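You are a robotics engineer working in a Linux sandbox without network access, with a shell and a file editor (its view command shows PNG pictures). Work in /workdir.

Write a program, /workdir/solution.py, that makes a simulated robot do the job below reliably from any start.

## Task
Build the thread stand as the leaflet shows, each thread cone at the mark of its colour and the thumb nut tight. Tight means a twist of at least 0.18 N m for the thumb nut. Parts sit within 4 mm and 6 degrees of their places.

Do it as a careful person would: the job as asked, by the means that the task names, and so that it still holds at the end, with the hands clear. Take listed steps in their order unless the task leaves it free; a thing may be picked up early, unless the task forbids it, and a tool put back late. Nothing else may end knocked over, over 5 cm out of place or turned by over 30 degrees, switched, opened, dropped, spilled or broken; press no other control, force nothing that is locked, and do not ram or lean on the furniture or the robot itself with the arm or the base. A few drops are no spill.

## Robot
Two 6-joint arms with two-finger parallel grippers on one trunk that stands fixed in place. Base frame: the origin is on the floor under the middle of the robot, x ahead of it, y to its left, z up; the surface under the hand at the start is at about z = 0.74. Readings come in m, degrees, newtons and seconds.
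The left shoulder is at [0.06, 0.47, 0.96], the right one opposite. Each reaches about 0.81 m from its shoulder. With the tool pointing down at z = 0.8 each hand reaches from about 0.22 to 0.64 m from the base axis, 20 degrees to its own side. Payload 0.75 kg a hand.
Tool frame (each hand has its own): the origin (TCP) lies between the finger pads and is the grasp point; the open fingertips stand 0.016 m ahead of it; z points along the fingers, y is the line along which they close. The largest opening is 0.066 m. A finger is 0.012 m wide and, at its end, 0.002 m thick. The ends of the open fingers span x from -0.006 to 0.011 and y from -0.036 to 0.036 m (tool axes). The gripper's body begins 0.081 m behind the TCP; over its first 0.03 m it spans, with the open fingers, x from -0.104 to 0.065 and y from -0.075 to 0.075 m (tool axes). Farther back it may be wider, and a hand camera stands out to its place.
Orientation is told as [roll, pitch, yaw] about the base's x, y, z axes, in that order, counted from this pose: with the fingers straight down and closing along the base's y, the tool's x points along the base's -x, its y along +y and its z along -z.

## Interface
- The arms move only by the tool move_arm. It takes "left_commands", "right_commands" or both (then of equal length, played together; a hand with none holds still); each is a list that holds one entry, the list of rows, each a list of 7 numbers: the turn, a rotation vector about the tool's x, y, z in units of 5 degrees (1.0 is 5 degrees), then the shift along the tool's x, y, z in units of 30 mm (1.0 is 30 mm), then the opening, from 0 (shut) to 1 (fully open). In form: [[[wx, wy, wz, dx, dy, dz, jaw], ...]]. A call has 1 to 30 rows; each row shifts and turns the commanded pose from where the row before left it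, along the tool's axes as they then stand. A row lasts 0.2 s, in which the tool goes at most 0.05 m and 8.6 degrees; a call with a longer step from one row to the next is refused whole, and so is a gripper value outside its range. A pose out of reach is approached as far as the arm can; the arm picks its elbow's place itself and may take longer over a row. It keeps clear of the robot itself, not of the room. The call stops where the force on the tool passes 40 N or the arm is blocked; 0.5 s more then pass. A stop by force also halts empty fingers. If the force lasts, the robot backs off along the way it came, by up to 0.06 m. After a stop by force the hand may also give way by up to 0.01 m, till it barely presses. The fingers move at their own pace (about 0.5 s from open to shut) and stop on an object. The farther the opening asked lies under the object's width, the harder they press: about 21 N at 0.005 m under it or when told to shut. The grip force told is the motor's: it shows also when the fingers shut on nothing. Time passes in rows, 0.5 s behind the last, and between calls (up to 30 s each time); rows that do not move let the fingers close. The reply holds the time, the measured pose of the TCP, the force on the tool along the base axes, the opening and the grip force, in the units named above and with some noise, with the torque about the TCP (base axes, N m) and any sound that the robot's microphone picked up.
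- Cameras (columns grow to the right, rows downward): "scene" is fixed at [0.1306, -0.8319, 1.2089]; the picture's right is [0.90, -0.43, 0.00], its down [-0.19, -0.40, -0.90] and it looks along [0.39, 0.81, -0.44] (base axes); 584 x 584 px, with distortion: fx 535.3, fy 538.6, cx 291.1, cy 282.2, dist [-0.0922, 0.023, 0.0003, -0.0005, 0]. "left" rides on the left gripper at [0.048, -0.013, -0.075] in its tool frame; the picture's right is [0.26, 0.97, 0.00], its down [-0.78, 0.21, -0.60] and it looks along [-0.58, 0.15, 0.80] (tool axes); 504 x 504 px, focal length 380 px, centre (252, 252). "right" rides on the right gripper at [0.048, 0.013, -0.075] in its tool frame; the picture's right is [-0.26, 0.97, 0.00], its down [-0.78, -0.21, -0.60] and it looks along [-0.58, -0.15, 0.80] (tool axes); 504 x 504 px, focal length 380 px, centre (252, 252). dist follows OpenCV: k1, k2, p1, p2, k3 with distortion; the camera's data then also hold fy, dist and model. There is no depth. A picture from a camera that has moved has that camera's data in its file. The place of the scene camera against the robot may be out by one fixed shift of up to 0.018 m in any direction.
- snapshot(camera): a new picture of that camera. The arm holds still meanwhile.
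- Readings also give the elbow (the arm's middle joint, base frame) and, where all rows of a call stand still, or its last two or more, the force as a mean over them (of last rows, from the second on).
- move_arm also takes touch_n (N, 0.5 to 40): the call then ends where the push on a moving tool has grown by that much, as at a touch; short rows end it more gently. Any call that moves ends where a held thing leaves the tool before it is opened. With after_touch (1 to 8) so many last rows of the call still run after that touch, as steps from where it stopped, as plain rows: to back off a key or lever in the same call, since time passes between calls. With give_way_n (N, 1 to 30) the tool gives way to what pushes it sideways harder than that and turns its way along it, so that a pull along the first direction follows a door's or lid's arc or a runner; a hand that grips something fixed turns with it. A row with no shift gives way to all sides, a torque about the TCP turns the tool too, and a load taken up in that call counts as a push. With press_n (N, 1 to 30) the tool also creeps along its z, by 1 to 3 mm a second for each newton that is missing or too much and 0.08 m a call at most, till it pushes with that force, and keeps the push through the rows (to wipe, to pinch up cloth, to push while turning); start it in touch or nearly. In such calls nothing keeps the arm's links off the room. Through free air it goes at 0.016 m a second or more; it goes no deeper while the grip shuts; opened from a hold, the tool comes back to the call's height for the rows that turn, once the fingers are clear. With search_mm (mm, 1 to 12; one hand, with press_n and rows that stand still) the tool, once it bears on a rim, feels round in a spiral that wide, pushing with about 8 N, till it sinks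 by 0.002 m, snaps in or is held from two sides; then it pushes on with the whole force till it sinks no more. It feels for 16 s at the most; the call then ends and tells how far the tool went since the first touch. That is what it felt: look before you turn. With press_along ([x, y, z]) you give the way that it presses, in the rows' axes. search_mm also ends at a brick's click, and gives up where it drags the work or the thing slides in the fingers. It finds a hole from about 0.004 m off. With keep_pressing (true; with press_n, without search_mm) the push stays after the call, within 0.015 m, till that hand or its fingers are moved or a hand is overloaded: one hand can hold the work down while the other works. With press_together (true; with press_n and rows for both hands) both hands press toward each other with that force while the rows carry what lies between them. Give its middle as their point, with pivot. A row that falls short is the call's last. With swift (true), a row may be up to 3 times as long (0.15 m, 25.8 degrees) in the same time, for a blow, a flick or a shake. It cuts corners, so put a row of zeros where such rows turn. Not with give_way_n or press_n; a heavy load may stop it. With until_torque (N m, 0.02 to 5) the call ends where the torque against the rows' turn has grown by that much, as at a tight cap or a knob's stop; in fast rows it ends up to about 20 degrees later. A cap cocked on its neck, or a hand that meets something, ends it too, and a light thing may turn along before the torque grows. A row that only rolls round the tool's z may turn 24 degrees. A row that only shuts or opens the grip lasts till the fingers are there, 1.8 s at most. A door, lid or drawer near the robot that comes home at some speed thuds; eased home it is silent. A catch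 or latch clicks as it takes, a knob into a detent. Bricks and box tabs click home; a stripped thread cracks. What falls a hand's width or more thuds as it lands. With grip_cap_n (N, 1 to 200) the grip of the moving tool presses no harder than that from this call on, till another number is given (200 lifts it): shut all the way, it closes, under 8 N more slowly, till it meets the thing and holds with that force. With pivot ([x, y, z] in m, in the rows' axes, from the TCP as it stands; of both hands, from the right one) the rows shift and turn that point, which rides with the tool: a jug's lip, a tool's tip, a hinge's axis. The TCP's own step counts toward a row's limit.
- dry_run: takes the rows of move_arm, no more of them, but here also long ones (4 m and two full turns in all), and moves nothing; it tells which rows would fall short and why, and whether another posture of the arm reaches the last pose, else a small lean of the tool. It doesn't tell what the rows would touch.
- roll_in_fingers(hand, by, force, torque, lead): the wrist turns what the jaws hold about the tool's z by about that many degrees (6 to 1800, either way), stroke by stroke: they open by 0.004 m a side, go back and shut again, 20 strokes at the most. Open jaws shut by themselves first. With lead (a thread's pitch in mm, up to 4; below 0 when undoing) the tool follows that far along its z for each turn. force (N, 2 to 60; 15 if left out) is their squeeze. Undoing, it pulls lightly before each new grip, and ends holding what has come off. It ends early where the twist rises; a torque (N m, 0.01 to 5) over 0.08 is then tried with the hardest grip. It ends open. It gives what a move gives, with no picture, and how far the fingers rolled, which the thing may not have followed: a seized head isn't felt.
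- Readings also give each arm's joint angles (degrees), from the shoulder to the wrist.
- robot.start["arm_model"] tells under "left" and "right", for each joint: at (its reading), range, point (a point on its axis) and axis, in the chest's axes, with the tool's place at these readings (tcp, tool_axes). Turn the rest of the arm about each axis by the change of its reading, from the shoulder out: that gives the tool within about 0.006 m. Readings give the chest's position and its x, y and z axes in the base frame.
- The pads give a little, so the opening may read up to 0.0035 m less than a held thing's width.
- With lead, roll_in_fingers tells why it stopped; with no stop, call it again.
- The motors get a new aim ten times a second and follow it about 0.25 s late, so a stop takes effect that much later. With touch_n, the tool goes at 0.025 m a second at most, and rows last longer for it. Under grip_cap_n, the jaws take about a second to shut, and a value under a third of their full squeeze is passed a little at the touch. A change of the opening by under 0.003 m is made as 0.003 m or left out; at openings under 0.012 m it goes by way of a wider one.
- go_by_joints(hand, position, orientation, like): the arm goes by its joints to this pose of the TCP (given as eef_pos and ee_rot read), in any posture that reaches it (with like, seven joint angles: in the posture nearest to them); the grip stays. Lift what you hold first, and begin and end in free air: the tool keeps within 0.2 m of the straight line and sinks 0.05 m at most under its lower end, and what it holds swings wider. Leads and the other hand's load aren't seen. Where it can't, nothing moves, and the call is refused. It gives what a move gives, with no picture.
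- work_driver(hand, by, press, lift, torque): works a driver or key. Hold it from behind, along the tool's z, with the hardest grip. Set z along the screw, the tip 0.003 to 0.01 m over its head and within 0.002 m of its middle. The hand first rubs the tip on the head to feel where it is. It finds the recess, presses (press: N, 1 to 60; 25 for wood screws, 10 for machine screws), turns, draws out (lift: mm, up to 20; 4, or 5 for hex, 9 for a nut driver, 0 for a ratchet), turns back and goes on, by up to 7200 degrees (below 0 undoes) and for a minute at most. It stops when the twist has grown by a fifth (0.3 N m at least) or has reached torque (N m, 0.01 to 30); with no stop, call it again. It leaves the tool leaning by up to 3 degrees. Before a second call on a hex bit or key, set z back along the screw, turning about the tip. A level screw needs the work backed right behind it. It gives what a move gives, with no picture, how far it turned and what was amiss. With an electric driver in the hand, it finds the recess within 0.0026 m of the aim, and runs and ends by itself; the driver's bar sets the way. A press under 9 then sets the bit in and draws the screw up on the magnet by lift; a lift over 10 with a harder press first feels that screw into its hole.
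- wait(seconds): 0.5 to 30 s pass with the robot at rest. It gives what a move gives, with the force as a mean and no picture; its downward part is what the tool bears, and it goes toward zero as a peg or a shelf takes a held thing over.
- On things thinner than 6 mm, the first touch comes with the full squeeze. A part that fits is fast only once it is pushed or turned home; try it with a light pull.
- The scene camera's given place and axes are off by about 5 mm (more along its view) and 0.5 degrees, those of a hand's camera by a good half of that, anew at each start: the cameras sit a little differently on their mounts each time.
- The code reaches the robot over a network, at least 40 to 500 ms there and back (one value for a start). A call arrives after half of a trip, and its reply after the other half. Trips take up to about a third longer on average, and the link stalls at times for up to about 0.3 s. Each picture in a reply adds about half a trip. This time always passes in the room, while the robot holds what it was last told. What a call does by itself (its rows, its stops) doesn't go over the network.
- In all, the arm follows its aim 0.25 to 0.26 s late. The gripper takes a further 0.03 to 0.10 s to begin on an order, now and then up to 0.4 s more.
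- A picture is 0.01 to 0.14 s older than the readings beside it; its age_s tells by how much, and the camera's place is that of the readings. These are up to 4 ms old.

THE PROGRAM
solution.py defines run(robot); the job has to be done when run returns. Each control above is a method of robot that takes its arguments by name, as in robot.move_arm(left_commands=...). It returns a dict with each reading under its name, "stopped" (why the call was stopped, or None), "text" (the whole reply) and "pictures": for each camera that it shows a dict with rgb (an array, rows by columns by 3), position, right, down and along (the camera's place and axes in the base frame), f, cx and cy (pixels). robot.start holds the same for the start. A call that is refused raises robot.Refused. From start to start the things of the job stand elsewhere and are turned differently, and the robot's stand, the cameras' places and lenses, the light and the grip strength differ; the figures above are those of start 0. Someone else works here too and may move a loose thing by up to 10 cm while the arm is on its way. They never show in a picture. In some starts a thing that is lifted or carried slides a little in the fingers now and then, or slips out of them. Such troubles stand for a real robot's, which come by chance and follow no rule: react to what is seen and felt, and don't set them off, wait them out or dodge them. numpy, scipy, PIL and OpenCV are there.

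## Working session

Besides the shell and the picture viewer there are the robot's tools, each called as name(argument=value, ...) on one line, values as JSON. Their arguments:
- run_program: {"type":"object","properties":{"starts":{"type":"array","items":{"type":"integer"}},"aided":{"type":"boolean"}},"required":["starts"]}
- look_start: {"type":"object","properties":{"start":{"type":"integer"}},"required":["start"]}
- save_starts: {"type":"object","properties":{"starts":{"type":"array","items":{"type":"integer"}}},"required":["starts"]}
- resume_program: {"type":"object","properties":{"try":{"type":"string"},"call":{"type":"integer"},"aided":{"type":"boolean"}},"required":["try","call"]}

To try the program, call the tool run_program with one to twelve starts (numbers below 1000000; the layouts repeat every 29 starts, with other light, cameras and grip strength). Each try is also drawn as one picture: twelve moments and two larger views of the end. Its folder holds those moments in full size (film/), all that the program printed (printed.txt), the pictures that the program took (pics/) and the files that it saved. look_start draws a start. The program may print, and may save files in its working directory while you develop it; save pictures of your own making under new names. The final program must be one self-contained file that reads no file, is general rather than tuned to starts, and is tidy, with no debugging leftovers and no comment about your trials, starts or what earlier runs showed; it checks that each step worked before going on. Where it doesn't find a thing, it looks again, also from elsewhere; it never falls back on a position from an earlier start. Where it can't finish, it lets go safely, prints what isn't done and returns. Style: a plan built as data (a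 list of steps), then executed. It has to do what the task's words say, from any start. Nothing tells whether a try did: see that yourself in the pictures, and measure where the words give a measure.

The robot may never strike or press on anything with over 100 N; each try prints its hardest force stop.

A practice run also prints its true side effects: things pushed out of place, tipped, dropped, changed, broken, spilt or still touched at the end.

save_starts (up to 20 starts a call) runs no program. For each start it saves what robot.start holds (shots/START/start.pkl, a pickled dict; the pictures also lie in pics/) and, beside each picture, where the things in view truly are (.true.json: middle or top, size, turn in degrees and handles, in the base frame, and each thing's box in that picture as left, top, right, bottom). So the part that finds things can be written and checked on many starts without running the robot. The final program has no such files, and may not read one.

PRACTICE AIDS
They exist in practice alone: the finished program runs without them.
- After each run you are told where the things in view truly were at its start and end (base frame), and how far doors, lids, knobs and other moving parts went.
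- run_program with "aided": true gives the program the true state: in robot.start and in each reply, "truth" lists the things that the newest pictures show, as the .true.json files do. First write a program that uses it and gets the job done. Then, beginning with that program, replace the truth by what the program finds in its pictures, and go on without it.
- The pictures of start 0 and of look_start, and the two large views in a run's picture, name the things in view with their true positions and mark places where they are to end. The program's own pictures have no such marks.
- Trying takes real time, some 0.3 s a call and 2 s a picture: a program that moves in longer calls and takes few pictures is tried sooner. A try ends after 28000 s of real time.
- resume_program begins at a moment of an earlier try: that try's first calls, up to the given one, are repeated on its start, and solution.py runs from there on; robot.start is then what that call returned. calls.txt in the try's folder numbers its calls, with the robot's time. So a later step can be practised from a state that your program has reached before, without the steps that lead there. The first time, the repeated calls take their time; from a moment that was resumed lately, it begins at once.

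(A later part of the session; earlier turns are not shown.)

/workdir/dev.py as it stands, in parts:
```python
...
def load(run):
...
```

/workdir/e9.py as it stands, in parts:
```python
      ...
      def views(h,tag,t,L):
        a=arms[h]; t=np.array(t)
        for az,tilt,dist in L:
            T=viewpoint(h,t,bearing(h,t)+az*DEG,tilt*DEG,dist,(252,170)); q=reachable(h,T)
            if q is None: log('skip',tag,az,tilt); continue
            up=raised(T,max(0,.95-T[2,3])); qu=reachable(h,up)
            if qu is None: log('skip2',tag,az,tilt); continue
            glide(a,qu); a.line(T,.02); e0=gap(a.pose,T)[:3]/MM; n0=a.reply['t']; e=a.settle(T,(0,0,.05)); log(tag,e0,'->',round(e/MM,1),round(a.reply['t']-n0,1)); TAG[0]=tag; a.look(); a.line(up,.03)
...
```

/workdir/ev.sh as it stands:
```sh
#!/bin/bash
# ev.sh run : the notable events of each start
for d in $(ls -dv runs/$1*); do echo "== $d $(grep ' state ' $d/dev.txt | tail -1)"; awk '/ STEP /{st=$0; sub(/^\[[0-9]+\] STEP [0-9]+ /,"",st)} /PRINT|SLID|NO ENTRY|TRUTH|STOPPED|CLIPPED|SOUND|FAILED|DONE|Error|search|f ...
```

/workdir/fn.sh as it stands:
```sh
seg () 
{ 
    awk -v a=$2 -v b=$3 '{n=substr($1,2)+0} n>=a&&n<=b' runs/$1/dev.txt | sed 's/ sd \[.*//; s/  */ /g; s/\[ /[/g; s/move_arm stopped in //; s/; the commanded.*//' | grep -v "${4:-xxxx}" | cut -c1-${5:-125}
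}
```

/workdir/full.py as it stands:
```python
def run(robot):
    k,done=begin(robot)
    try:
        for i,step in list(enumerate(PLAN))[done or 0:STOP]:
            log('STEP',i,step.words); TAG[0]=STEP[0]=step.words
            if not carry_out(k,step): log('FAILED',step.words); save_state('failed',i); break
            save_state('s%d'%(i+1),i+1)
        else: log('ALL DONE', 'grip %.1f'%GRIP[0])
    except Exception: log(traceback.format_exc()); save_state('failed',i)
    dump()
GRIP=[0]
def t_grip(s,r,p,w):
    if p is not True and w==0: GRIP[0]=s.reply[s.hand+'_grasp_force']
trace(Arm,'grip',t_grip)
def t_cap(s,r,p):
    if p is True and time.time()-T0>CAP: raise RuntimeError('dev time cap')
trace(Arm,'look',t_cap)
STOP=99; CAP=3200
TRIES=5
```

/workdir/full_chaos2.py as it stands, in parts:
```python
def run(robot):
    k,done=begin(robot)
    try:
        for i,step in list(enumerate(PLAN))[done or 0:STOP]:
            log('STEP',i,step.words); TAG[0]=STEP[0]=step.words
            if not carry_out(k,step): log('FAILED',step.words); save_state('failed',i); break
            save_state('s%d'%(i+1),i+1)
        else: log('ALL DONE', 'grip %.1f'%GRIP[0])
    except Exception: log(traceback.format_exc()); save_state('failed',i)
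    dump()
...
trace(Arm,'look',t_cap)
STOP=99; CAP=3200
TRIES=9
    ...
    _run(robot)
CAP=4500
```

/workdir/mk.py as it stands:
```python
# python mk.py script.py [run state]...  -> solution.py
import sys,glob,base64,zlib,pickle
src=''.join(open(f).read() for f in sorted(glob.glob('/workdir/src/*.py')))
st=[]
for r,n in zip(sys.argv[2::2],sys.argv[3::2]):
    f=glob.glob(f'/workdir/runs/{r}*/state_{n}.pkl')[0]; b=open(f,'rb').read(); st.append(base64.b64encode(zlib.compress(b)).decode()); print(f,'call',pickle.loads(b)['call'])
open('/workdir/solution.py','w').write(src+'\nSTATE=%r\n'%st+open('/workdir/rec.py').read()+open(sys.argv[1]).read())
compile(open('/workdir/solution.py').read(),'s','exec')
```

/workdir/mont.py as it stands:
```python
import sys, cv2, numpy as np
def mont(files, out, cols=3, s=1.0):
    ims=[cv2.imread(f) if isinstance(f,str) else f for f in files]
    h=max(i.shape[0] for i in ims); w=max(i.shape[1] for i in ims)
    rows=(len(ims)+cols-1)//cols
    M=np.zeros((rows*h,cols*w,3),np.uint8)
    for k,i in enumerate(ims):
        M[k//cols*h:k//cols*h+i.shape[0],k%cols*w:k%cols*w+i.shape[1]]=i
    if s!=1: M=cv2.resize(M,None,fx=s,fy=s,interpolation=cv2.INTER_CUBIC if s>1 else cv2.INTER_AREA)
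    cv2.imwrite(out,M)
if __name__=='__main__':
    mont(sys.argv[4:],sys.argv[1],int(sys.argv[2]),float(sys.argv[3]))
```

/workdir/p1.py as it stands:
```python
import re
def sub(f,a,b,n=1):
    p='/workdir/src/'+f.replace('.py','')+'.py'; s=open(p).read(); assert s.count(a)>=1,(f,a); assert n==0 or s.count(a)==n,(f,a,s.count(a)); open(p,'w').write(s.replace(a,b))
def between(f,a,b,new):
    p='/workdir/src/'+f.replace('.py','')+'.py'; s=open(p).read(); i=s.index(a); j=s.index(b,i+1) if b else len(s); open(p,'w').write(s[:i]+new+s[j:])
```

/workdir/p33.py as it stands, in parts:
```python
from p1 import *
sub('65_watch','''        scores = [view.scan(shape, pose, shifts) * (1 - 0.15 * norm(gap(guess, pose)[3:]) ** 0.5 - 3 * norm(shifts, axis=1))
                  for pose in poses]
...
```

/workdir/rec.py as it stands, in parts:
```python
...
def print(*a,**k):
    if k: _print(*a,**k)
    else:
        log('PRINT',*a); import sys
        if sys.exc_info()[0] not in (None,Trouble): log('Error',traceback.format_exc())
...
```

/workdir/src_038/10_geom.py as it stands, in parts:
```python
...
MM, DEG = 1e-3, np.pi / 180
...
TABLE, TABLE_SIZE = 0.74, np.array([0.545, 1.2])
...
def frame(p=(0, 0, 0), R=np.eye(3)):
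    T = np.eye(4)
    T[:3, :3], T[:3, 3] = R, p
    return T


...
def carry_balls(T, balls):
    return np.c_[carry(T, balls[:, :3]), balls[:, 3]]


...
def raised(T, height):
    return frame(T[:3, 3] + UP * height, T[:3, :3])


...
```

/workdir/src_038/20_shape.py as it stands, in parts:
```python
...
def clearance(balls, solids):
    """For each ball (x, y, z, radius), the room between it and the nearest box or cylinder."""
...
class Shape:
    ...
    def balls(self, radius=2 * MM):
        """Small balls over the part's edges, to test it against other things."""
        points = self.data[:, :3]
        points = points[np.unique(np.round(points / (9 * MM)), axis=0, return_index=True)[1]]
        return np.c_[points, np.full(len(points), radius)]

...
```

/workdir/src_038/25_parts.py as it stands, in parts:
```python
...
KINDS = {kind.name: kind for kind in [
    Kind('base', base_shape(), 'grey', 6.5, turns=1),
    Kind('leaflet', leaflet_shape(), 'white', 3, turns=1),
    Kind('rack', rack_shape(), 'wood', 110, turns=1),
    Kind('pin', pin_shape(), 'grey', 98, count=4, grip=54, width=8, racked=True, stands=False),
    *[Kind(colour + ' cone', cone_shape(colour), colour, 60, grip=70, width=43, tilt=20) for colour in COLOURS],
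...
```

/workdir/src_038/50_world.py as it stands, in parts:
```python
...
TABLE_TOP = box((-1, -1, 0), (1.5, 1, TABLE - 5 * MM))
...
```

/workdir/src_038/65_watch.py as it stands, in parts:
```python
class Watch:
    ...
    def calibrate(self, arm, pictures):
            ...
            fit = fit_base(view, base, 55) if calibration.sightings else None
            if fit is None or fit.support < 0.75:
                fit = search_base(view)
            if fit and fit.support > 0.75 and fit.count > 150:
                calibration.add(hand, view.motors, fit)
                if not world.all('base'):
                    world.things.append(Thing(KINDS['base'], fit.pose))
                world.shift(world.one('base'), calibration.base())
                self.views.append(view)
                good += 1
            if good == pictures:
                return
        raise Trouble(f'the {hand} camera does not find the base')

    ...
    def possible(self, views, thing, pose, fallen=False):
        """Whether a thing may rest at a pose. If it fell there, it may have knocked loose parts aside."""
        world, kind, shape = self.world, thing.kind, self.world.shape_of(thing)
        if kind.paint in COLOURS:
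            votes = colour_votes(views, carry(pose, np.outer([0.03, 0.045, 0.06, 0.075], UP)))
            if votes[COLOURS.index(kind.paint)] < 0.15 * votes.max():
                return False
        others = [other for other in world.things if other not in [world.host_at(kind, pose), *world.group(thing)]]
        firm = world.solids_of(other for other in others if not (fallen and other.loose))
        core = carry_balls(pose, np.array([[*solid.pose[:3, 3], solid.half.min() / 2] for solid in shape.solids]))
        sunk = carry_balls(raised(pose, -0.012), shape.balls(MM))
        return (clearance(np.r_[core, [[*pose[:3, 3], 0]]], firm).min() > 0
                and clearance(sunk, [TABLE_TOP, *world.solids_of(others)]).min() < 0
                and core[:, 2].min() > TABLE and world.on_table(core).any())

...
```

```bash
cd /workdir && ls -l --time-style=full-iso runs/038_start64 runs/038_start90 | cut -c20-; cat runs/038_start64/dev.txt | cut -c1-200| head; cat runs/038_start64/printed.txt | tail -n 5; ls runs/038_start64/pics | wc -l; cat t53.py; python - <<'EOF'
from dev import *
for k in KINDS.values():
    sunk=carry_balls(frame([.4,0,TABLE-.012]),k.shape.balls(MM))
    print(k.name, round(clearance(sunk,[TABLE_TOP]).min()/MM,1))
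EOF
```

```text
agent    194 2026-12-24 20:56:57.072350213 +0000 dev.txt
agent  12288 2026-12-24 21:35:47.544245554 +0000 pics
agent      0 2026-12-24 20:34:08.947977647 +0000 printed.txt
agent 134127 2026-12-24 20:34:08.564979945 +0000 solution.py
agent 500991 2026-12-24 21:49:04.052209784 +0000 views.pkl



agent    328 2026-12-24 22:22:27.832119796 +0000 dev.txt
agent  12288 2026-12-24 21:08:11.953425157 +0000 pics
agent      0 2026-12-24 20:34:29.735452388 +0000 printed.txt
agent 134127 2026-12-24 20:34:29.347475205 +0000 solution.py
agent 438714 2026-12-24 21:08:21.712319466 +0000 views.pkl
[0] STEP 0 find the parts
[115] PRINT find the parts: not found: blue cone, orange cone, red cone, green cone
[227] PRINT find the parts: not found: blue cone, orange cone, red cone, green cone
260
"""replays the survey's detection on saved pictures"""
from dev import *
import dev
from t21 import worker
def replay(run,n=26,verbose=False):
    dr=rundir(run); k=worker(run,'s1' if os.path.exists(dr+'/state_s1.pkl') else 'failed'); w=k.world; D=load(run)
    true=list(w.things); w.things[:]=w.things[:1]; wt=k.watch; wt.look_at=lambda *a,**kw:[]
    V=[k.calibration.place(view_of(d)) for d in D['views'][:n]]
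    sup=[]; old=wt.likeliest
    def lk(views,thing,area):
        r=old(views,thing,area); sup.append((round(r[0],2),thing.kind.name)); return r
    wt.likeliest=lk; t0=time.time()
    for kind in KINDS.values():
        while not kind.racked and len(w.all(kind.name))<kind.count and wt.enter(V,kind): pass
    miss=[(t.kind.name,(t.place[:2]/MM).round()) for t in true if not any(norm(o.place-t.place)<.008 for o in w.all(t.kind.name))]
    extra=[(t.kind.name,(t.place[:2]/MM).round()) for t in w.things if not any(norm(o.place-t.place)<.008 for o in true if o.kind is t.kind)]
    print(run,'%.0fs'%(time.time()-t0),'miss',miss,'extra',extra,'low',sorted(s for s in sup if s[0]<.8),wt.read_marks(V)==list(COLOURS) or 'MARKS',flush=True)
    return k,V
if __name__=='__main__':
    for run in sys.argv[1:]: replay(run)
base 3.0
leaflet -3.0
rack 22.0
pin -7.0
blue cone 3.0
orange cone 3.0
red cone 3.0
green cone 3.0
guide arm -8.0
plate -7.8
holder -8.0
lower mast -8.0
upper mast -8.0
thumb nut -2.5
```

```bash
cd /workdir && cat > p34.py <<'EOF'
from p1 import *
sub('65_watch',"sunk = carry_balls(raised(pose, -0.012), shape.balls(MM))","sunk = carry_balls(raised(pose, -0.012), np.r_[shape.balls(MM), [[0, 0, 0, MM]]])")
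sub('65_watch',"                self.views.append(view)\n","                self.views = self.views[-11:] + [view]\n")
EOF
python p34.py
rm -rf runs/038_start6[5-9] runs/038_start7* runs/038_start90
export OMP_NUM_THREADS=1; (python t53.py 036_start58 036_start59 036_start60 036_start61 035_start35 035_start39 034_start37 > o1.txt 2>&1 & python t53.py 036_start52 036_start53 036_start54 036_start55 035_start44 035_start48 033_start20 > o2.txt 2>&1; wait); cat o1.txt o2.txt | cut -c1-250; cat t63.py
```

```text
036_start58 23s miss [] extra [] low [(np.float64(0.73), 'blue cone'), (np.float64(0.75), 'plate'), (np.float64(0.76), 'plate'), (np.float64(0.77), 'plate')] True
036_start59 25s miss [] extra [] low [(np.float64(0.72), 'blue cone')] True
036_start60 39s miss [('thumb nut', array([ 425., -325.]))] extra [] low [(np.float64(0.18), 'thumb nut'), (np.float64(0.72), 'plate'), (np.float64(0.73), 'blue cone'), (np.float64(0.79), 'red cone')] True
036_start61 14s miss [] extra [] low [] True
035_start35 28s miss [] extra [] low [(np.float64(0.64), 'blue cone'), (np.float64(0.64), 'blue cone'), (np.float64(0.71), 'plate'), (np.float64(0.74), 'plate'), (np.float64(0.76), 'plate')] True
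035_start39 25s miss [] extra [] low [(np.float64(0.74), 'plate'), (np.float64(0.76), 'plate'), (np.float64(0.78), 'plate'), (np.float64(0.79), 'red cone')] True
034_start37 27s miss [] extra [] low [] True
036_start52 19s miss [] extra [] low [(np.float64(0.68), 'plate'), (np.float64(0.73), 'plate')] True
036_start53 23s miss [] extra [] low [(np.float64(0.72), 'orange cone'), (np.float64(0.75), 'plate'), (np.float64(0.76), 'blue cone')] True
036_start54 19s miss [] extra [] low [(np.float64(0.72), 'plate'), (np.float64(0.78), 'blue cone'), (np.float64(0.79), 'plate')] True
036_start55 20s miss [] extra [] low [(np.float64(0.7), 'thumb nut'), (np.float64(0.79), 'holder')] True
035_start44 23s miss [] extra [] low [(np.float64(0.71), 'plate'), (np.float64(0.72), 'blue cone'), (np.float64(0.76), 'plate'), (np.float64(0.79), 'plate')] True
035_start48 22s miss [] extra [] low [(np.float64(0.66), 'plate'), (np.float64(0.66), 'plate'), (np.float64(0.72), 'blue cone'), (np.float64(0.78), 'plate')] True
033_start20 24s miss [] extra [] low [(np.float64(0.69), 'plate'), (np.float64(0.75), 'blue cone')] True
"""replays searches: python t63.py [RUN...]"""
from dev import *
import re
KNOWN={('036_start52',292):([527,-127,740],[0,0,1]),('036_start58',662):([435,-151,740],[0,0,1]),('036_start59',682):([469,-267,748],[-.37,.93,0]),('036_start59',735):([469,-267,748],[-.37,.93,0])}
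def searches(run):
    L=open(f'runs/{run}/dev.txt').read().split('\n'); out=[]
    for i,l in enumerate(L):
        m=re.match(r'\[(\d+)\] search (.*?) \[(.*)\]',l)
        if m:
            for l2 in L[i+1:]:
                m2=re.match(r'\[(\d+)\]\s+(found at \[(.*?)\] \[(.*?)\]|trouble in search)',l2)
                if m2:
                    f=lambda s:np.array(s.split(),float) if s else None
                    out.append((int(m[1]),int(m2[1]),m[2],f(m[3])*MM,f(m2[3]),f(m2[4]))); break
    return out
def replay(run,only=None):
    S=searches(run)
    if not S: return
    D=load(run)
    for a,b,name,last,p,ax in S:
        if only and not any(o in name for o in only): continue
        ds=[d for d in D['views'] if a<d.get('call',0)<=b]
        if not ds or ds[0].get('table') is None: continue
        if (run,a) in KNOWN: p,ax=map(np.array,KNOWN[run,a])
        w=world_of(ds[0]); w.table=ds[0]['table']
        th=min(w.all(name),key=lambda t:norm((t.place-last)[:2])); th.lost=True
        W=Watch(w,{},None); V=[]; res=[]; t0=time.time()
        for n,d in enumerate(ds[:12]):
            V.append(view_of(d)); span=.13 if n<5 else .3
            area=np.maximum(last[:2]-span,w.table[0]),np.minimum(last[:2]+span,w.table[1])
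            s,P=W.likeliest(V,th,area)
            mid=UP*th.kind.top/2
            e=-1 if P is None or p is None else norm(carry(P,mid)/MM-(p+unit(ax)*th.kind.top/2/MM))
            res.append('%.2f'%s+('' if s<.45 else '(%.0f)'%e)+(str((carry(P,mid)/MM).round())+'%.0f'%(yaw_of(P)/DEG) if s>FOUND else ''))
            if s>SURE: break
        print(run,a,name,'lying' if ax is not None and ax[2]<.7 else '',len(ds),' '.join(res),'%.0fs'%(time.time()-t0),flush=True)
if __name__=='__main__':
    only=[a[1:] for a in sys.argv[1:] if a[0]=='+']
    for pat in [a for a in sys.argv[1:] if a[0]!='+']:
        for d in sorted(glob.glob(f'runs/{pat}*')):
            if os.path.exists(d+'/dev.txt') and ('_start' not in pat or d.endswith(pat)): replay(d[5:],only)
```

```bash
cd /workdir && export OMP_NUM_THREADS=1; (timeout 550 python t63.py 033 034 035 > o1.txt 2>&1 & timeout 550 python t63.py 036 > o2.txt 2>&1; wait); cat o1.txt o2.txt | sed 's/  */ /g' | cut -c1-170; python - <<'EOF'
from dev import *
D=load('036_start60'); print([d['tag'] for d in D['views']].count('find the parts'))
EOF
```

```text
033_start0 349 plate 1 0.72(0)[ 325. -360. 744.]-1 1s
033_start13 67 guide arm 1 0.95(0)[387. -28. 751.]175 1s
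033_start13 596 green cone lying 2 0.50(4) 0.76(4)[484. 326. 762.]-137 8s
033_start20 653 green cone 1 0.93(0)[565. -19. 795.]1 0s
033_start21 647 red cone 1 0.87(0)[573. 477. 795.]0 0s
033_start23 68 guide arm 1 0.92(0)[380. 93. 751.]160 1s
033_start25 671 upper mast 1 0.89(0)[ 494. -313. 811.]7 0s
033_start9 291 plate 1 0.69(0)[ 368. -401. 744.]1 1s
034_start30 691 red cone 1 0.93(0)[499. 320. 795.]-0 0s
034_start32 473 holder 1 0.86(0)[306. 429. 759.]0 0s
034_start34 65 guide arm 1 0.92(0)[324. 0. 751.]-2 1s
034_start37 146 holder 1 0.79(0)[247. 218. 759.]0 0s
035_start41 529 green cone 1 0.93(0)[474. -8. 795.]0 0s
035_start41 768 guide arm 1 1.00(0)[ 342. -434. 751.]-135 1s
035_start43 390 holder 1 0.94(0)[504. 354. 759.]-0 0s
036_start52 292 pin 3 0.82(10)[ 537. -126. 790.]1 1s
036_start53 224 pin lying 2 0.50(3) 0.80(2)[407. 40. 744.]79 12s
036_start53 306 pin lying 2 0.48(9) 0.76(5)[407. 41. 744.]79 14s
036_start53 316 pin lying 3 0.44 0.68(6)[408. 40. 744.]81 0.83(6)[408. 40. 744.]77 26s
036_start53 742 guide arm 1 0.95(0)[ 352. -443. 751.]3 2s
036_start53 784 thumb nut 1 0.98(0)[ 361. -284. 747.]0 0s
036_start54 462 holder 1 0.96(0)[359. 529. 759.]0 0s
036_start54 467 holder 1 0.91(0)[284. 543. 759.]0 0s
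036_start54 692 upper mast lying 2 0.50(3) 0.86(3)[ 496. -305. 777.]-71 19s
036_start55 116 holder 1 0.85(0)[292. 276. 759.]-0 0s
036_start55 524 green cone 1 0.90(0)[625. 387. 795.]1 0s
036_start58 100 plate 1 0.77(0)[ 358. -186. 744.]0 0s
036_start58 662 lower mast 2 0.68(4)[ 436. -154. 807.]55 0.71(4)[ 435. -154. 807.]55 6s
036_start59 451 holder 1 0.93(0)[428. 166. 759.]-0 0s
036_start59 682 lower mast lying 22 0.50(8) 0.50(6) 0.19 0.78(5)[ 440. -201. 750.]112 49s
036_start59 735 lower mast lying 8 0.50(8) 0.75(5)[ 440. -202. 750.]112 16s
036_start60 462 holder lying 7 0.33 0.33 0.38 0.38 0.38 0.88(2)[366. 302. 753.]-114 46s
036_start61 342 plate 1 0.99(0)[ 404. -270. 744.]0 0s
036_start61 584 green cone lying 2 0.50(4) 0.68(3)[449. 4. 775.]-3 8s
036_start61 596 green cone lying 3 0.50(7) 0.50(7) 0.89(4)[456. 3. 771.]-3 9s
036_start61 625 green cone lying 2 0.50(3) 0.74(3)[448. 501. 763.]46 9s
036_start62 99 plate 1 0.81(0)[ 316. -168. 745.]0 0s
036_start62 673 upper mast 2 0.58(0)[ 500. -325. 812.]0 0.87(3)[ 499. -323. 811.]2 21s
036_start62 689 upper mast 1 0.82(0)[ 494. -318. 812.]-19 0s
036_start62 700 rack 1 0.74(0)[ 494. -271. 755.]-1 6s
036_start63 295 plate 1 0.86(0)[ 421. -131. 745.]-0 0s
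036_start63 481 holder 1 0.93(0)[440. 260. 759.]-0 0s
32
```

```bash
cd /workdir && sed -i -e 's/^CAP=4500/CAP=2400/' -e "s/log('STEP',i,step.words); TAG/globals()['TRIES']=9 if i else 1; log('STEP',i,step.words); TAG/" full_chaos2.py && sed -i "s/log('STEP',i,step.words); TAG/globals()['TRIES']=9 if i else 1; log('STEP',i,step.words); TAG/; s/CAP=3200/CAP=2400/" full.py && python mk.py full_chaos2.py && rm -rf src_038 && cp -r src src_039 && grep -n "TRIES\|CAP" solution.py | cut -c1-140
```

```text
2506:TRIES = 9
2511:    for _ in range(TRIES):
2675:            globals()['TRIES']=9 if i else 1; log('STEP',i,step.words); TAG[0]=STEP[0]=step.words
2686:    if p is True and time.time()-T0>CAP: raise RuntimeError('dev time cap')
2688:STOP=99; CAP=3200
2689:TRIES=9
2706:CAP=2400
```

run_program(starts=[89,90,64,65,66,67], aided=true)

```text
start 89: the program ran to its end; ended at 1795 s after 855 calls; force stops 0; side effects: none; picture: runs/039_start89/film.png
truly, at the start (base frame, m): thread stand base middle [0.428, 0.052, 0.768], turned -95.0 degrees; spool pin middle [0.5, -0.181, 0.796], turned -95.0 degrees; spool plate middle [0.592, -0.229, 0.744], turned 170.0 degrees; cone holder middle [0.346, 0.276, 0.759], turned -141.0 degrees; blue thread cone middle [0.407, 0.387, 0.795], turned -112.0 degrees; spool pin middle [0.497, -0.216, 0.796], turned -95.0 degrees; spool plate middle [0.32, -0.351, 0.744], turned -124.0 degrees; cone holder middle [0.209, 0.259, 0.759], turned -139.0 degrees; orange thread cone middle [0.655, 0.321, 0.795], turned -128.0 degrees; spool pin middle [0.495, -0.251, 0.796], turned -95.0 degrees; spool plate middle [0.364, -0.178, 0.744], turned 84.0 degrees; cone holder middle [0.249, 0.32, 0.759], turned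 -44.0 degrees; red thread cone middle [0.44, 0.289, 0.795], turned -139.0 degrees; spool pin middle [0.492, -0.285, 0.796], turned -95.0 degrees; spool plate middle [0.684, -0.259, 0.744], turned -34.0 degrees; cone holder middle [0.278, 0.248, 0.759], turned 97.0 degrees
truly, at the end (base frame, m): thread stand base middle [0.291, -0.024, 0.768], turned -87.0 degrees; spool plate middle [0.281, -0.061, 0.776], turned -47.0 degrees; blue thread cone middle [0.273, 0.086, 0.836], turned -153.0 degrees; spool pin middle [0.274, 0.086, 0.802], turned -122.0 degrees; spool plate middle [0.277, 0.012, 0.776], turned -150.0 degrees; orange thread cone middle [0.278, 0.011, 0.836], turned -156.0 degrees; spool plate middle [0.274, 0.087, 0.776], turned 177.0 degrees; red thread cone middle [0.282, -0.062, 0.836], turned 177.0 degrees; spool plate middle [0.285, -0.135, 0.776], turned 106.0 degrees; green thread cone middle [0.285, -0.133, 0.836], turned -139.0 degrees; lower mast middle [0.337, -0.022, 0.82], turned 3.0 degrees; upper mast middle [0.336, -0.022, 0.914], turned 3.0 degrees; thread guide middle [0.309, -0.022, 0.956], turned -89.0 degrees; thumb nut middle [0.335, -0.022, 0.974], turned 46.0 degrees; pin block middle [0.488, -0.28, 0.754], turned -94.0 degrees

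start 90: the program ran to its end; ended at 2083 s after 940 calls; force stops 0; side effects: none; picture: runs/039_start90/film.png
truly, at the start (base frame, m): thread stand base middle [0.394, 0.09, 0.768], turned -87.0 degrees; spool pin middle [0.459, -0.105, 0.796], turned -91.0 degrees; spool plate middle [0.239, -0.181, 0.744], turned -119.0 degrees; cone holder middle [0.209, 0.316, 0.759], turned 127.0 degrees; blue thread cone middle [0.35, 0.339, 0.795], turned -111.0 degrees; spool pin middle [0.459, -0.14, 0.796], turned -91.0 degrees; spool plate middle [0.378, -0.139, 0.744], turned 39.0 degrees; cone holder middle [0.262, 0.405, 0.759], turned 87.0 degrees; orange thread cone middle [0.619, 0.397, 0.795], turned -112.0 degrees; spool pin middle [0.458, -0.175, 0.796], turned -91.0 degrees; spool plate middle [0.221, -0.317, 0.744], turned -90.0 degrees; cone holder middle [0.304, 0.496, 0.759], turned 145.0 degrees; red thread cone middle [0.44, 0.303, 0.795], turned 36.0 degrees; spool pin middle [0.458, -0.21, 0.796], turned -91.0 degrees; spool plate middle [0.309, -0.296, 0.744], turned 161.0 degrees; cone holder middle [0.458, 0.41, 0.759], turned -4.0 degrees
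truly, at the end (base frame, m): thread stand base middle [0.291, -0.02, 0.768], turned -88.0 degrees; spool plate middle [0.276, 0.092, 0.776], turned -161.0 degrees; blue thread cone middle [0.275, 0.091, 0.836], turned -137.0 degrees; spool plate middle [0.278, 0.017, 0.776], turned -7.0 degrees; orange thread cone middle [0.279, 0.016, 0.836], turned -109.0 degrees; spool plate middle [0.282, -0.132, 0.776], turned -159.0 degrees; red thread cone middle [0.281, -0.056, 0.836], turned -19.0 degrees; spool plate middle [0.281, -0.058, 0.776], turned 179.0 degrees; green thread cone middle [0.282, -0.129, 0.836], turned 13.0 degrees; lower mast middle [0.337, -0.018, 0.82], turned 2.0 degrees; upper mast middle [0.337, -0.018, 0.914], turned 3.0 degrees; thread guide middle [0.31, -0.02, 0.956], turned -86.0 degrees; thumb nut middle [0.336, -0.018, 0.974], turned -142.0 degrees; pin block middle [0.451, -0.206, 0.754], turned -90.0 degrees

start 64: the program ran to its end; ended at 2078 s after 916 calls; force stops 0; side effects: none; picture: runs/039_start64/film.png
truly, at the start (base frame, m): thread stand base middle [0.44, 0.068, 0.768], turned -97.0 degrees; spool pin middle [0.5, -0.165, 0.796], turned -90.0 degrees; spool plate middle [0.422, -0.146, 0.744], turned -122.0 degrees; cone holder middle [0.455, 0.281, 0.759], turned -60.0 degrees; blue thread cone middle [0.334, 0.392, 0.795], turned -119.0 degrees; spool pin middle [0.5, -0.2, 0.796], turned -90.0 degrees; spool plate middle [0.419, -0.264, 0.744], turned -12.0 degrees; cone holder middle [0.224, 0.101, 0.759], turned 112.0 degrees; orange thread cone middle [0.52, 0.315, 0.795], turned -90.0 degrees; spool pin middle [0.5, -0.235, 0.796], turned -90.0 degrees; spool plate middle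 [0.265, -0.302, 0.744], turned -91.0 degrees; cone holder middle [0.445, 0.439, 0.759], turned -122.0 degrees; red thread cone middle [0.372, 0.301, 0.795], turned 110.0 degrees; spool pin middle [0.5, -0.27, 0.796], turned -90.0 degrees; spool plate middle [0.331, -0.395, 0.744], turned 169.0 degrees; cone holder middle [0.453, 0.342, 0.759], turned 17.0 degrees
truly, at the end (base frame, m): thread stand base middle [0.286, -0.021, 0.768], turned -87.0 degrees; spool plate middle [0.271, 0.016, 0.776], turned -165.0 degrees; blue thread cone middle [0.269, 0.088, 0.836], turned -163.0 degrees; spool plate middle [0.267, 0.089, 0.776], turned 94.0 degrees; orange thread cone middle [0.272, 0.016, 0.836], turned -131.0 degrees; spool plate middle [0.281, -0.133, 0.776], turned -147.0 degrees; red thread cone middle [0.277, -0.059, 0.836], turned -43.0 degrees; spool plate middle [0.276, -0.058, 0.776], turned 155.0 degrees; green thread cone middle [0.281, -0.131, 0.836], turned 111.0 degrees; lower mast middle [0.332, -0.018, 0.819], turned 4.0 degrees; upper mast middle [0.332, -0.018, 0.914], turned 5.0 degrees; thread guide middle [0.305, -0.02, 0.956], turned -85.0 degrees; thumb nut middle [0.331, -0.018, 0.974], turned -17.0 degrees; pin block middle [0.497, -0.264, 0.754], turned -89.0 degrees

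start 65: the program ran to its end; ended at 1897 s after 920 calls; force stops 0; side effects: none; picture: runs/039_start65/film.png
truly, at the start (base frame, m): thread stand base middle [0.447, 0.024, 0.768], turned -93.0 degrees; spool pin middle [0.548, -0.201, 0.796], turned -93.0 degrees; spool plate middle [0.46, -0.317, 0.744], turned 133.0 degrees; cone holder middle [0.367, 0.434, 0.759], turned -166.0 degrees; blue thread cone middle [0.343, 0.241, 0.795], turned 11.0 degrees; spool pin middle [0.546, -0.236, 0.796], turned -93.0 degrees; spool plate middle [0.266, -0.206, 0.744], turned 56.0 degrees; cone holder middle [0.571, 0.299, 0.759], turned 17.0 degrees; orange thread cone middle [0.459, 0.335, 0.795], turned -15.0 degrees; spool pin middle [0.544, -0.271, 0.796], turned -93.0 degrees; spool plate middle [0.41, -0.445, 0.744], turned -144.0 degrees; cone holder middle [0.469, 0.499, 0.759], turned -69.0 degrees; red thread cone middle [0.437, 0.254, 0.795], turned -86.0 degrees; spool pin middle [0.542, -0.306, 0.796], turned -93.0 degrees; spool plate middle [0.248, -0.44, 0.744], turned 73.0 degrees; green thread cone middle [0.67, 0.376, 0.795], turned -57.0 degrees
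truly, at the end (base frame, m): thread stand base middle [0.293, -0.027, 0.768], turned -87.0 degrees; spool plate middle [0.283, -0.064, 0.776], turned 129.0 degrees; blue thread cone middle [0.276, 0.085, 0.836], turned -91.0 degrees; spool plate middle [0.275, 0.084, 0.776], turned 13.0 degrees; orange thread cone middle [0.279, 0.009, 0.836], turned -75.0 degrees; spool plate middle [0.28, 0.009, 0.776], turned -140.0 degrees; red thread cone middle [0.283, -0.066, 0.836], turned -145.0 degrees; spool plate middle [0.286, -0.138, 0.776], turned 77.0 degrees; green thread cone middle [0.286, -0.139, 0.836], turned -82.0 degrees; lower mast middle [0.339, -0.025, 0.82], turned 3.0 degrees; upper mast middle [0.337, -0.025, 0.914], turned 3.0 degrees; thread guide middle [0.31, -0.026, 0.956], turned -88.0 degrees; thumb nut middle [0.336, -0.025, 0.974], turned -106.0 degrees; pin block middle [0.539, -0.3, 0.754], turned -92.0 degrees

start 66: the program ran to its end; ended at 2005 s after 963 calls; force stops 0; side effects: none; picture: runs/039_start66/film.png
truly, at the start (base frame, m): thread stand base middle [0.434, 0.142, 0.768], turned -88.0 degrees; spool pin middle [0.471, -0.052, 0.796], turned -87.0 degrees; spool plate middle [0.302, -0.266, 0.744], turned -150.0 degrees; cone holder middle [0.279, 0.548, 0.759], turned 55.0 degrees; blue thread cone middle [0.431, 0.534, 0.795], turned -121.0 degrees; spool pin middle [0.473, -0.087, 0.796], turned -87.0 degrees; spool plate middle [0.627, -0.206, 0.744], turned 20.0 degrees; cone holder middle [0.287, 0.287, 0.759], turned 10.0 degrees; orange thread cone middle [0.548, 0.461, 0.795], turned 131.0 degrees; spool pin middle [0.475, -0.122, 0.796], turned -87.0 degrees; spool plate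 middle [0.334, -0.072, 0.744], turned 2.0 degrees; cone holder middle [0.292, 0.337, 0.759], turned -12.0 degrees; red thread cone middle [0.371, 0.354, 0.795], turned -118.0 degrees; spool pin middle [0.476, -0.157, 0.796], turned -87.0 degrees; spool plate middle [0.391, -0.245, 0.744], turned -1.0 degrees; cone holder middle [0.279, 0.405, 0.759], turned -78.0 degrees
truly, at the end (base frame, m): thread stand base middle [0.296, -0.019, 0.768], turned -90.0 degrees; spool plate middle [0.284, 0.019, 0.776], turned 164.0 degrees; blue thread cone middle [0.284, 0.094, 0.836], turned 165.0 degrees; orange thread cone middle [0.286, 0.017, 0.836], turned 78.0 degrees; spool plate middle [0.285, 0.092, 0.776], turned 78.0 degrees; red thread cone middle [0.285, -0.058, 0.836], turned -165.0 degrees; green thread cone middle [0.285, -0.128, 0.836], turned -114.0 degrees; lower mast middle [0.342, -0.019, 0.819], turned 1.0 degrees; upper mast middle [0.342, -0.019, 0.914], turned 2.0 degrees; thread guide middle [0.315, -0.02, 0.956], turned -89.0 degrees; thumb nut middle [0.342, -0.019, 0.974], turned -78.0 degrees

start 67: the program ran to its end; ended at 795 s after 303 calls; force stops 0; side effects: none; picture: runs/039_start67/film.png
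truly, at the start (base frame, m): thread stand base middle [0.442, 0.024, 0.768], turned -89.0 degrees; spool pin middle [0.5, -0.165, 0.796], turned -90.0 degrees; spool plate middle [0.296, -0.207, 0.744], turned 119.0 degrees; cone holder middle [0.265, 0.349, 0.759], turned -150.0 degrees; blue thread cone middle [0.367, 0.348, 0.795], turned -98.0 degrees; spool pin middle [0.5, -0.2, 0.796], turned -90.0 degrees; spool plate middle [0.393, -0.327, 0.744], turned 96.0 degrees; cone holder middle [0.492, 0.302, 0.759], turned 133.0 degrees; orange thread cone middle [0.559, 0.374, 0.795], turned -39.0 degrees; spool pin middle [0.5, -0.235, 0.796], turned -90.0 degrees; spool plate middle [0.297, -0.328, 0.744], turned -105.0 degrees; cone holder middle [0.285, 0.219, 0.759], turned 63.0 degrees; red thread cone middle [0.429, 0.228, 0.795], turned -92.0 degrees; spool pin middle [0.5, -0.27, 0.796], turned -90.0 degrees; spool plate middle [0.272, -0.429, 0.744], turned -156.0 degrees; cone holder middle [0.358, 0.236, 0.759], turned -161.0 degrees
truly, at the end (base frame, m): thread stand base middle [0.291, -0.025, 0.768], turned -87.0 degrees; spool pin middle [0.489, -0.183, 0.772], turned -177.0 degrees; spool plate middle [0.451, -0.457, 0.744], turned 74.0 degrees; cone holder middle [0.265, 0.349, 0.759], turned -150.0 degrees; blue thread cone middle [0.367, 0.348, 0.795], turned -98.0 degrees; spool pin middle [0.274, 0.086, 0.802], turned -117.0 degrees; spool plate middle [0.393, -0.327, 0.744], turned 96.0 degrees; cone holder middle [0.492, 0.302, 0.759], turned 133.0 degrees; orange thread cone middle [0.559, 0.374, 0.795], turned -39.0 degrees; spool pin middle [0.277, 0.012, 0.802], turned -118.0 degrees; spool plate middle [0.297, -0.328,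 0.744], turned -105.0 degrees; cone holder middle [0.285, 0.219, 0.759], turned 63.0 degrees; red thread cone middle [0.606, 0.5, 0.795], turned -63.0 degrees; spool pin middle [0.281, -0.062, 0.802], turned 63.0 degrees; spool plate middle [0.272, -0.429, 0.744], turned -156.0 degrees; cone holder middle [0.358, 0.236, 0.759], turned -161.0 degrees
```

```bash
cd /workdir; ./ev.sh 039 150 22
```

```text
== runs/039_start64 [916] state s25 t=2077 real=1813 cpu=204 mb=469
[88] TRUTH holder [263. 58. 759.] off [34.3 -41.1 0.1] tilt 0 yaw 110.0
[89] PRINT slide the base within reach: the holder is not at its place
[89] search holder [228.7 99.1 739.9]
[92] found at [267.2 55.5 740. ] [-0. 0. 1.]
[254] PRINT INJECTED drop of pin [500.8 -238.6 801.9]
[255] TRUTH pin [498. -235. 796.] off [-4. 38.5 0.4] tilt 0 yaw -93.0
[256] PRINT pin 3: dropped
[260] search pin [502. -238.2 806.2]
[262] found at [501.7 -238.4 745.4] [0. 0. 1.]
[589] PRINT INJECTED drop of cone [376.2 294.7 858. ]
[590] TRUTH red cone held [296. 331. 762.] off [-81. 37.3 -153.8] tilt 94 yaw 42.0
[590] SOUND heard: thud
[591] PRINT cone 3: dropped
[595] search red cone [377.3 293.5 862. ]
[599] found at [337.6 288.8 767. ] [-0.7 0.7 -0.1]
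[600] TRUTH red cone [297. 332. 761.] off [-3.9 2.3 -1.8] tilt 94 yaw 42.0
[635] PRINT cone 3: the red cone is not where it was put
[635] search red cone [365.7 470.3 739.1]
[638] found at [364. 470.5 739.8] [0. 0. 1.]
[915] PRINT The thumb nut took a twist of about 0.33 N m.
[916] ALL DONE grip 31.4
== runs/039_start65 [920] state s25 t=1897 real=1701 cpu=221 mb=469
[95] PRINT INJECTED drop of cone [390.2 265.3 868.9]
[96] TRUTH blue cone held [303. 218. 761.] off [-88.9 -47. -163. ] tilt 94 yaw -74.0
[96] SOUND heard: thud
[97] PRINT slide the base within reach: dropped
[101] search blue cone [391. 265.1 869.5]
[105] found at [347.3 248.3 766.6] [-0.9 -0.5 -0.1]
[106] TRUTH blue cone [303. 218. 761.] off [3.6 -3.6 -1.4] tilt 94 yaw -74.0
[138] TRUTH blue cone [340. 301. 761.] off [12.6 -2.4 -1.4] tilt 94 yaw -15.0
[141] PRINT slide the base within reach: the blue cone is not where it was put
[141] search blue cone [327.2 358.2 766.7]
[146] found at [334. 358.8 766.4] [-0. -1. -0.1]
[259] PRINT INJECTED drop of pin [447.8 -96.5 878.1]
[260] TRUTH pin held [450. -99. 790.] off [1.4 -3. -138.1] tilt 1 yaw -83.0
[260] SOUND heard: thud
[261] PRINT pin 2: dropped
[265] search pin [447.2 -97.1 878.2]
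[267] found at [449. -96. 739.9] [-0. -0. 1.]
[620] TRUTH red cone held [434. 255. 832.] off [0.9 -3.5 -12.4] tilt 1 yaw -87.0
[621] held v111 True sup 0.82 n 129 [7.1 0.1 11.4] [-0.8 0.8 0.2] SLID red cone
[654] TRUTH orange cone held [450. 336. 795.] off [0.5 -3.9 -112.2] tilt 1 yaw -18.0
[654] STOPPED row 4 (left hand): the held thing left the tool
[654] PRINT cone 2: the left arm was stopped: stopped in row 4 (left hand): the held thing left the tool
== runs/039_start66 [963] state s25 t=2005 real=1734 cpu=200 mb=461
[285] held v59 True sup 0.61 n 26 [5.3 -0.2 -5.2] [0.2 -6.2 -0.1] SLID pin
[640] PRINT INJECTED drop of cone [433.5 227.7 882.6]
[641] TRUTH red cone held [440. 226. 795.] off [7.3 0. -143.3] tilt 0 yaw -128.0
[641] SOUND heard: thud
[642] PRINT cone 3: dropped
[646] search red cone [434.6 227. 883.6]
[650] found at [432.6 227.1 739.5] [0. 0. 1.]
[766] PRINT INJECTED drop of upper mast [468.2 -200.4 919.1]
[768] PRINT upper mast: dropped
[772] search upper mast [469.1 -199.9 919.5]
[774] found at [470.9 -196.3 744.8] [0. -0. 1.]
[887] PRINT thumb nut: the fingers do not come to rest around the thumb nut
[962] PRINT The thumb nut took a twist of about 0.30 N m.
[963] ALL DONE grip 31.6
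== runs/039_start67 [303] state failed t=794 real=632 cpu=121 mb=454
[215] PRINT INJECTED drop of pin [487. -140.1 882.6]
[216] TRUTH pin [489. -183. 772.] off [-11.8 16.4 -23.4] tilt 90 yaw -177.0
[216] SOUND heard: thud
[217] PRINT pin 1: dropped
[221] search pin [486.2 -140.7 882.4]
[228] found at [491.4 -241. 768.4] [-0.1 1. 0.1]
[229] TRUTH pin [489. -183. 772.] off [1.6 8.3 0.2] tilt 90 yaw -177.0
[303] PRINT pin 4: the pin cannot be reached
[303] PRINT pin 4: the pin cannot be reached
[303] PRINT pin 4: the pin cannot be reached
[303] PRINT pin 4: the pin cannot be reached
[303] PRINT pin 4: the pin cannot be reached
[303] PRINT pin 4: the pin cannot be reached
[303] PRINT pin 4: the pin cannot be reached
[303] PRINT pin 4: the pin cannot be reached
[303] PRINT pin 4: the pin cannot be reached
[303] FAILED pin 4
== runs/039_start89 [855] state s25 t=1795 real=1555 cpu=185 mb=461
[190] PRINT INJECTED drop of pin [487. -151.2 878.4]
[191] TRUTH pin [478. -86. 744.] off [-19.7 126. -51.2] tilt 90 yaw 160.0
[191] SOUND heard: thud
[192] TRUTH pin [386. -52. 744.] off [-111.7 160. -51.2] tilt 90 yaw 162.0
[192] PRINT pin 1: dropped
[196] search pin [486.1 -151.8 878.8]
[200] found at [371.9 -99. 743.9] [0.3 0.9 0. ]
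[617] PRINT INJECTED drop of cone [641.8 330.5 782.2]
[618] TRUTH orange cone held [646. 326. 795.] off [1.6 -3.4 -44.3] tilt 0 yaw -128.0
[619] PRINT cone 2: dropped
[623] search orange cone [645.6 329.3 791.1]
[625] found at [642.8 329.2 739.8] [0. 0. 1.]
[854] PRINT The thumb nut took a twist of about 0.37 N m.
[855] ALL DONE grip 28.9
== runs/039_start90 [940] state s25 t=2083 real=1857 cpu=300 mb=463
[286] PRINT INJECTED drop of pin [449.4 -213.9 844.7]
[287] TRUTH pin held [510. -203. 758.] off [59.2 10. -139. ] tilt 106 yaw 156.0
[288] TRUTH pin held [525. -219. 744.] off [74.4 -5.8 -153.4] tilt 90 yaw -39.0
[288] PRINT pin 4: dropped
[292] search pin [450.2 -213.1 847.6]
[296] found at [496.6 -260.3 743.9] [0.6 0.8 0. ]
[297] TRUTH pin [525. -219. 744.] off [-1.9 1.5 0.1] tilt 90 yaw -39.0
[306] PRINT pin 4: the pin cannot be brought to its place as it is held
[322] TRUTH pin [289. -203. 744.] off [-61.5 -12.6 -0.2] tilt 90 yaw 90.0
[326] PRINT pin 4: the fingers missed the pin
[326] search pin [300.5 -190.4 744. ]
[333] found at [237.7 -205.1 743.9] [1. -0. -0.]
[334] TRUTH pin [289. -203. 744.] off [1.3 2.2 0.1] tilt 90 yaw 90.0
[665] PRINT INJECTED drop of cone [614.5 401.6 819.2]
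[666] TRUTH orange cone held [615. 399. 795.] off [-1.7 -0.3 -82. ] tilt 0 yaw -111.0
[667] PRINT cone 2: dropped
[671] search orange cone [616.4 401.2 823.4]
[674] found at [614.2 399.3 739.7] [0. 0. 1.]
[939] PRINT The thumb nut took a twist of about 0.32 N m.
[940] ALL DONE grip 33.1
```

```bash
cd /workdir && . ./fn.sh; seg 039_start66 860 905 "xxxx" 130 | head -60; ./ev.sh 039_start65 150 40 | tail -n 16; cat t64.py
```

```text
[861] alone thumb nut v142 True sup 0.72 n 62 [-1.1 0.4 -0.2 -0. -0. 0. ]
[866] settle 5 calls miss 0.0 [-0. -0. 0.9 0.4 -0.1 0. ]
[869] roll 230 0.09
[872] alone thumb nut v143 True sup 0.70 n 60 [0. -0.2 0.2 0. -0. -0. ]
[873] settle 1 calls miss 0.7 [0.6 0.2 0.1 0.4 -0.4 -0.1]
[876] roll 230 0.09
[879] alone thumb nut v144 True sup 0.71 n 62 [1.4 -0.1 0.2 0. 0. 0. ]
[884] settle 5 calls miss 0.3 [0.2 -0.3 4.3 0.6 -0.3 0.1]
[886] line short [1.1 1.5 -1.2 -0.6 0.3 -0. ] F [-9.3 -15.6 -6.1]
[887] PRINT thumb nut: the fingers do not come to rest around the thumb nut
[891] settle 1 calls miss 1.2 [1.1 -0.4 -0.4 0.1 -0.3 0. ]
[892] line short [0.1 -0.3 3.1 0.6 -0.2 0.1] F [10.9 17.3 2.8]
[895] alone thumb nut v145 True sup 0.71 n 61 [-0.1 0.1 0. -0. 0. 0. ]
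[895] settle 0 calls miss 0.3 [0.3 0.1 0.6 0.2 -0. 0. ]
[898] roll 230 0.13
[901] alone thumb nut v146 True sup 0.77 n 66 [-1.5 -0. -0. -0. -0. -0. ]
[903] settle 2 calls miss 0.4 [0.2 -0.3 -0.8 -0.3 0.2 0. ]
[260] TRUTH pin held [450. -99. 790.] off [1.4 -3. -138.1] tilt 1 yaw -83.0
[260] SOUND heard: thud
[261] PRINT pin 2: dropped
[265] search pin [447.2 -97.1 878.2]
[267] found at [449. -96. 739.9] [-0. -0. 1.]
[620] TRUTH red cone held [434. 255. 832.] off [0.9 -3.5 -12.4] tilt 1 yaw -87.0
[621] held v111 True sup 0.82 n 129 [7.1 0.1 11.4] [-0.8 0.8 0.2] SLID red cone
[654] TRUTH orange cone held [450. 336. 795.] off [0.5 -3.9 -112.2] tilt 1 yaw -18.0
[654] STOPPED row 4 (left hand): the held thing left the tool
[654] PRINT cone 2: the left arm was stopped: stopped in row 4 (left hand): the held thing left the tool
[658] search orange cone [447.9 340.6 852.2]
[662] found at [444.8 342.2 739.8] [0. -0. 1.]
[766] held v134 True sup 0.84 n 96 [0.4 0.3 18.3] [-0.5 -0.9 0. ] SLID upper mast
[792] held v138 True sup 0.86 n 74 [1.2 0.4 0.3] [-0.3 -6.6 0. ] SLID guide arm
[919] PRINT The thumb nut took a twist of about 0.31 N m.
[920] ALL DONE grip 33.0
from mock import *
np.set_printoptions(precision=1); W=[s.words for s in PLAN]
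def case(run,step,name=None,pose=None,move=None):
    k=worker(run,'failed'); w=k.world
    if pose is not None:
        t=[t for t in w.all(name) if not t.seat][0]; t.pose=pose; t.host=None
    if move: move(w)
    i=W.index(step); play(k,i,run,i+1); print('    ',EV)
case('036_start60','holder 1')
for dx in (-4,-8,-12):
    def mv(w):
        t=[t for t in w.all('holder') if not t.seat][0]; t.pose[0,3]+=dx*MM
    case('036_start60','holder 1',move=mv)
case('036_start54','upper mast')
case('036_start52','pin 4','pin',frame([.537,-.126,.74]))
case('036_start58','lower mast','lower mast',frame([.435,-.154,.74],rot_z(55*DEG)))
ax=unit(np.array([-.375,.927,.025])); case('036_start59','lower mast','lower mast',laid(np.array([.4404,-.2017,.7495])-.067*ax,ax))
```

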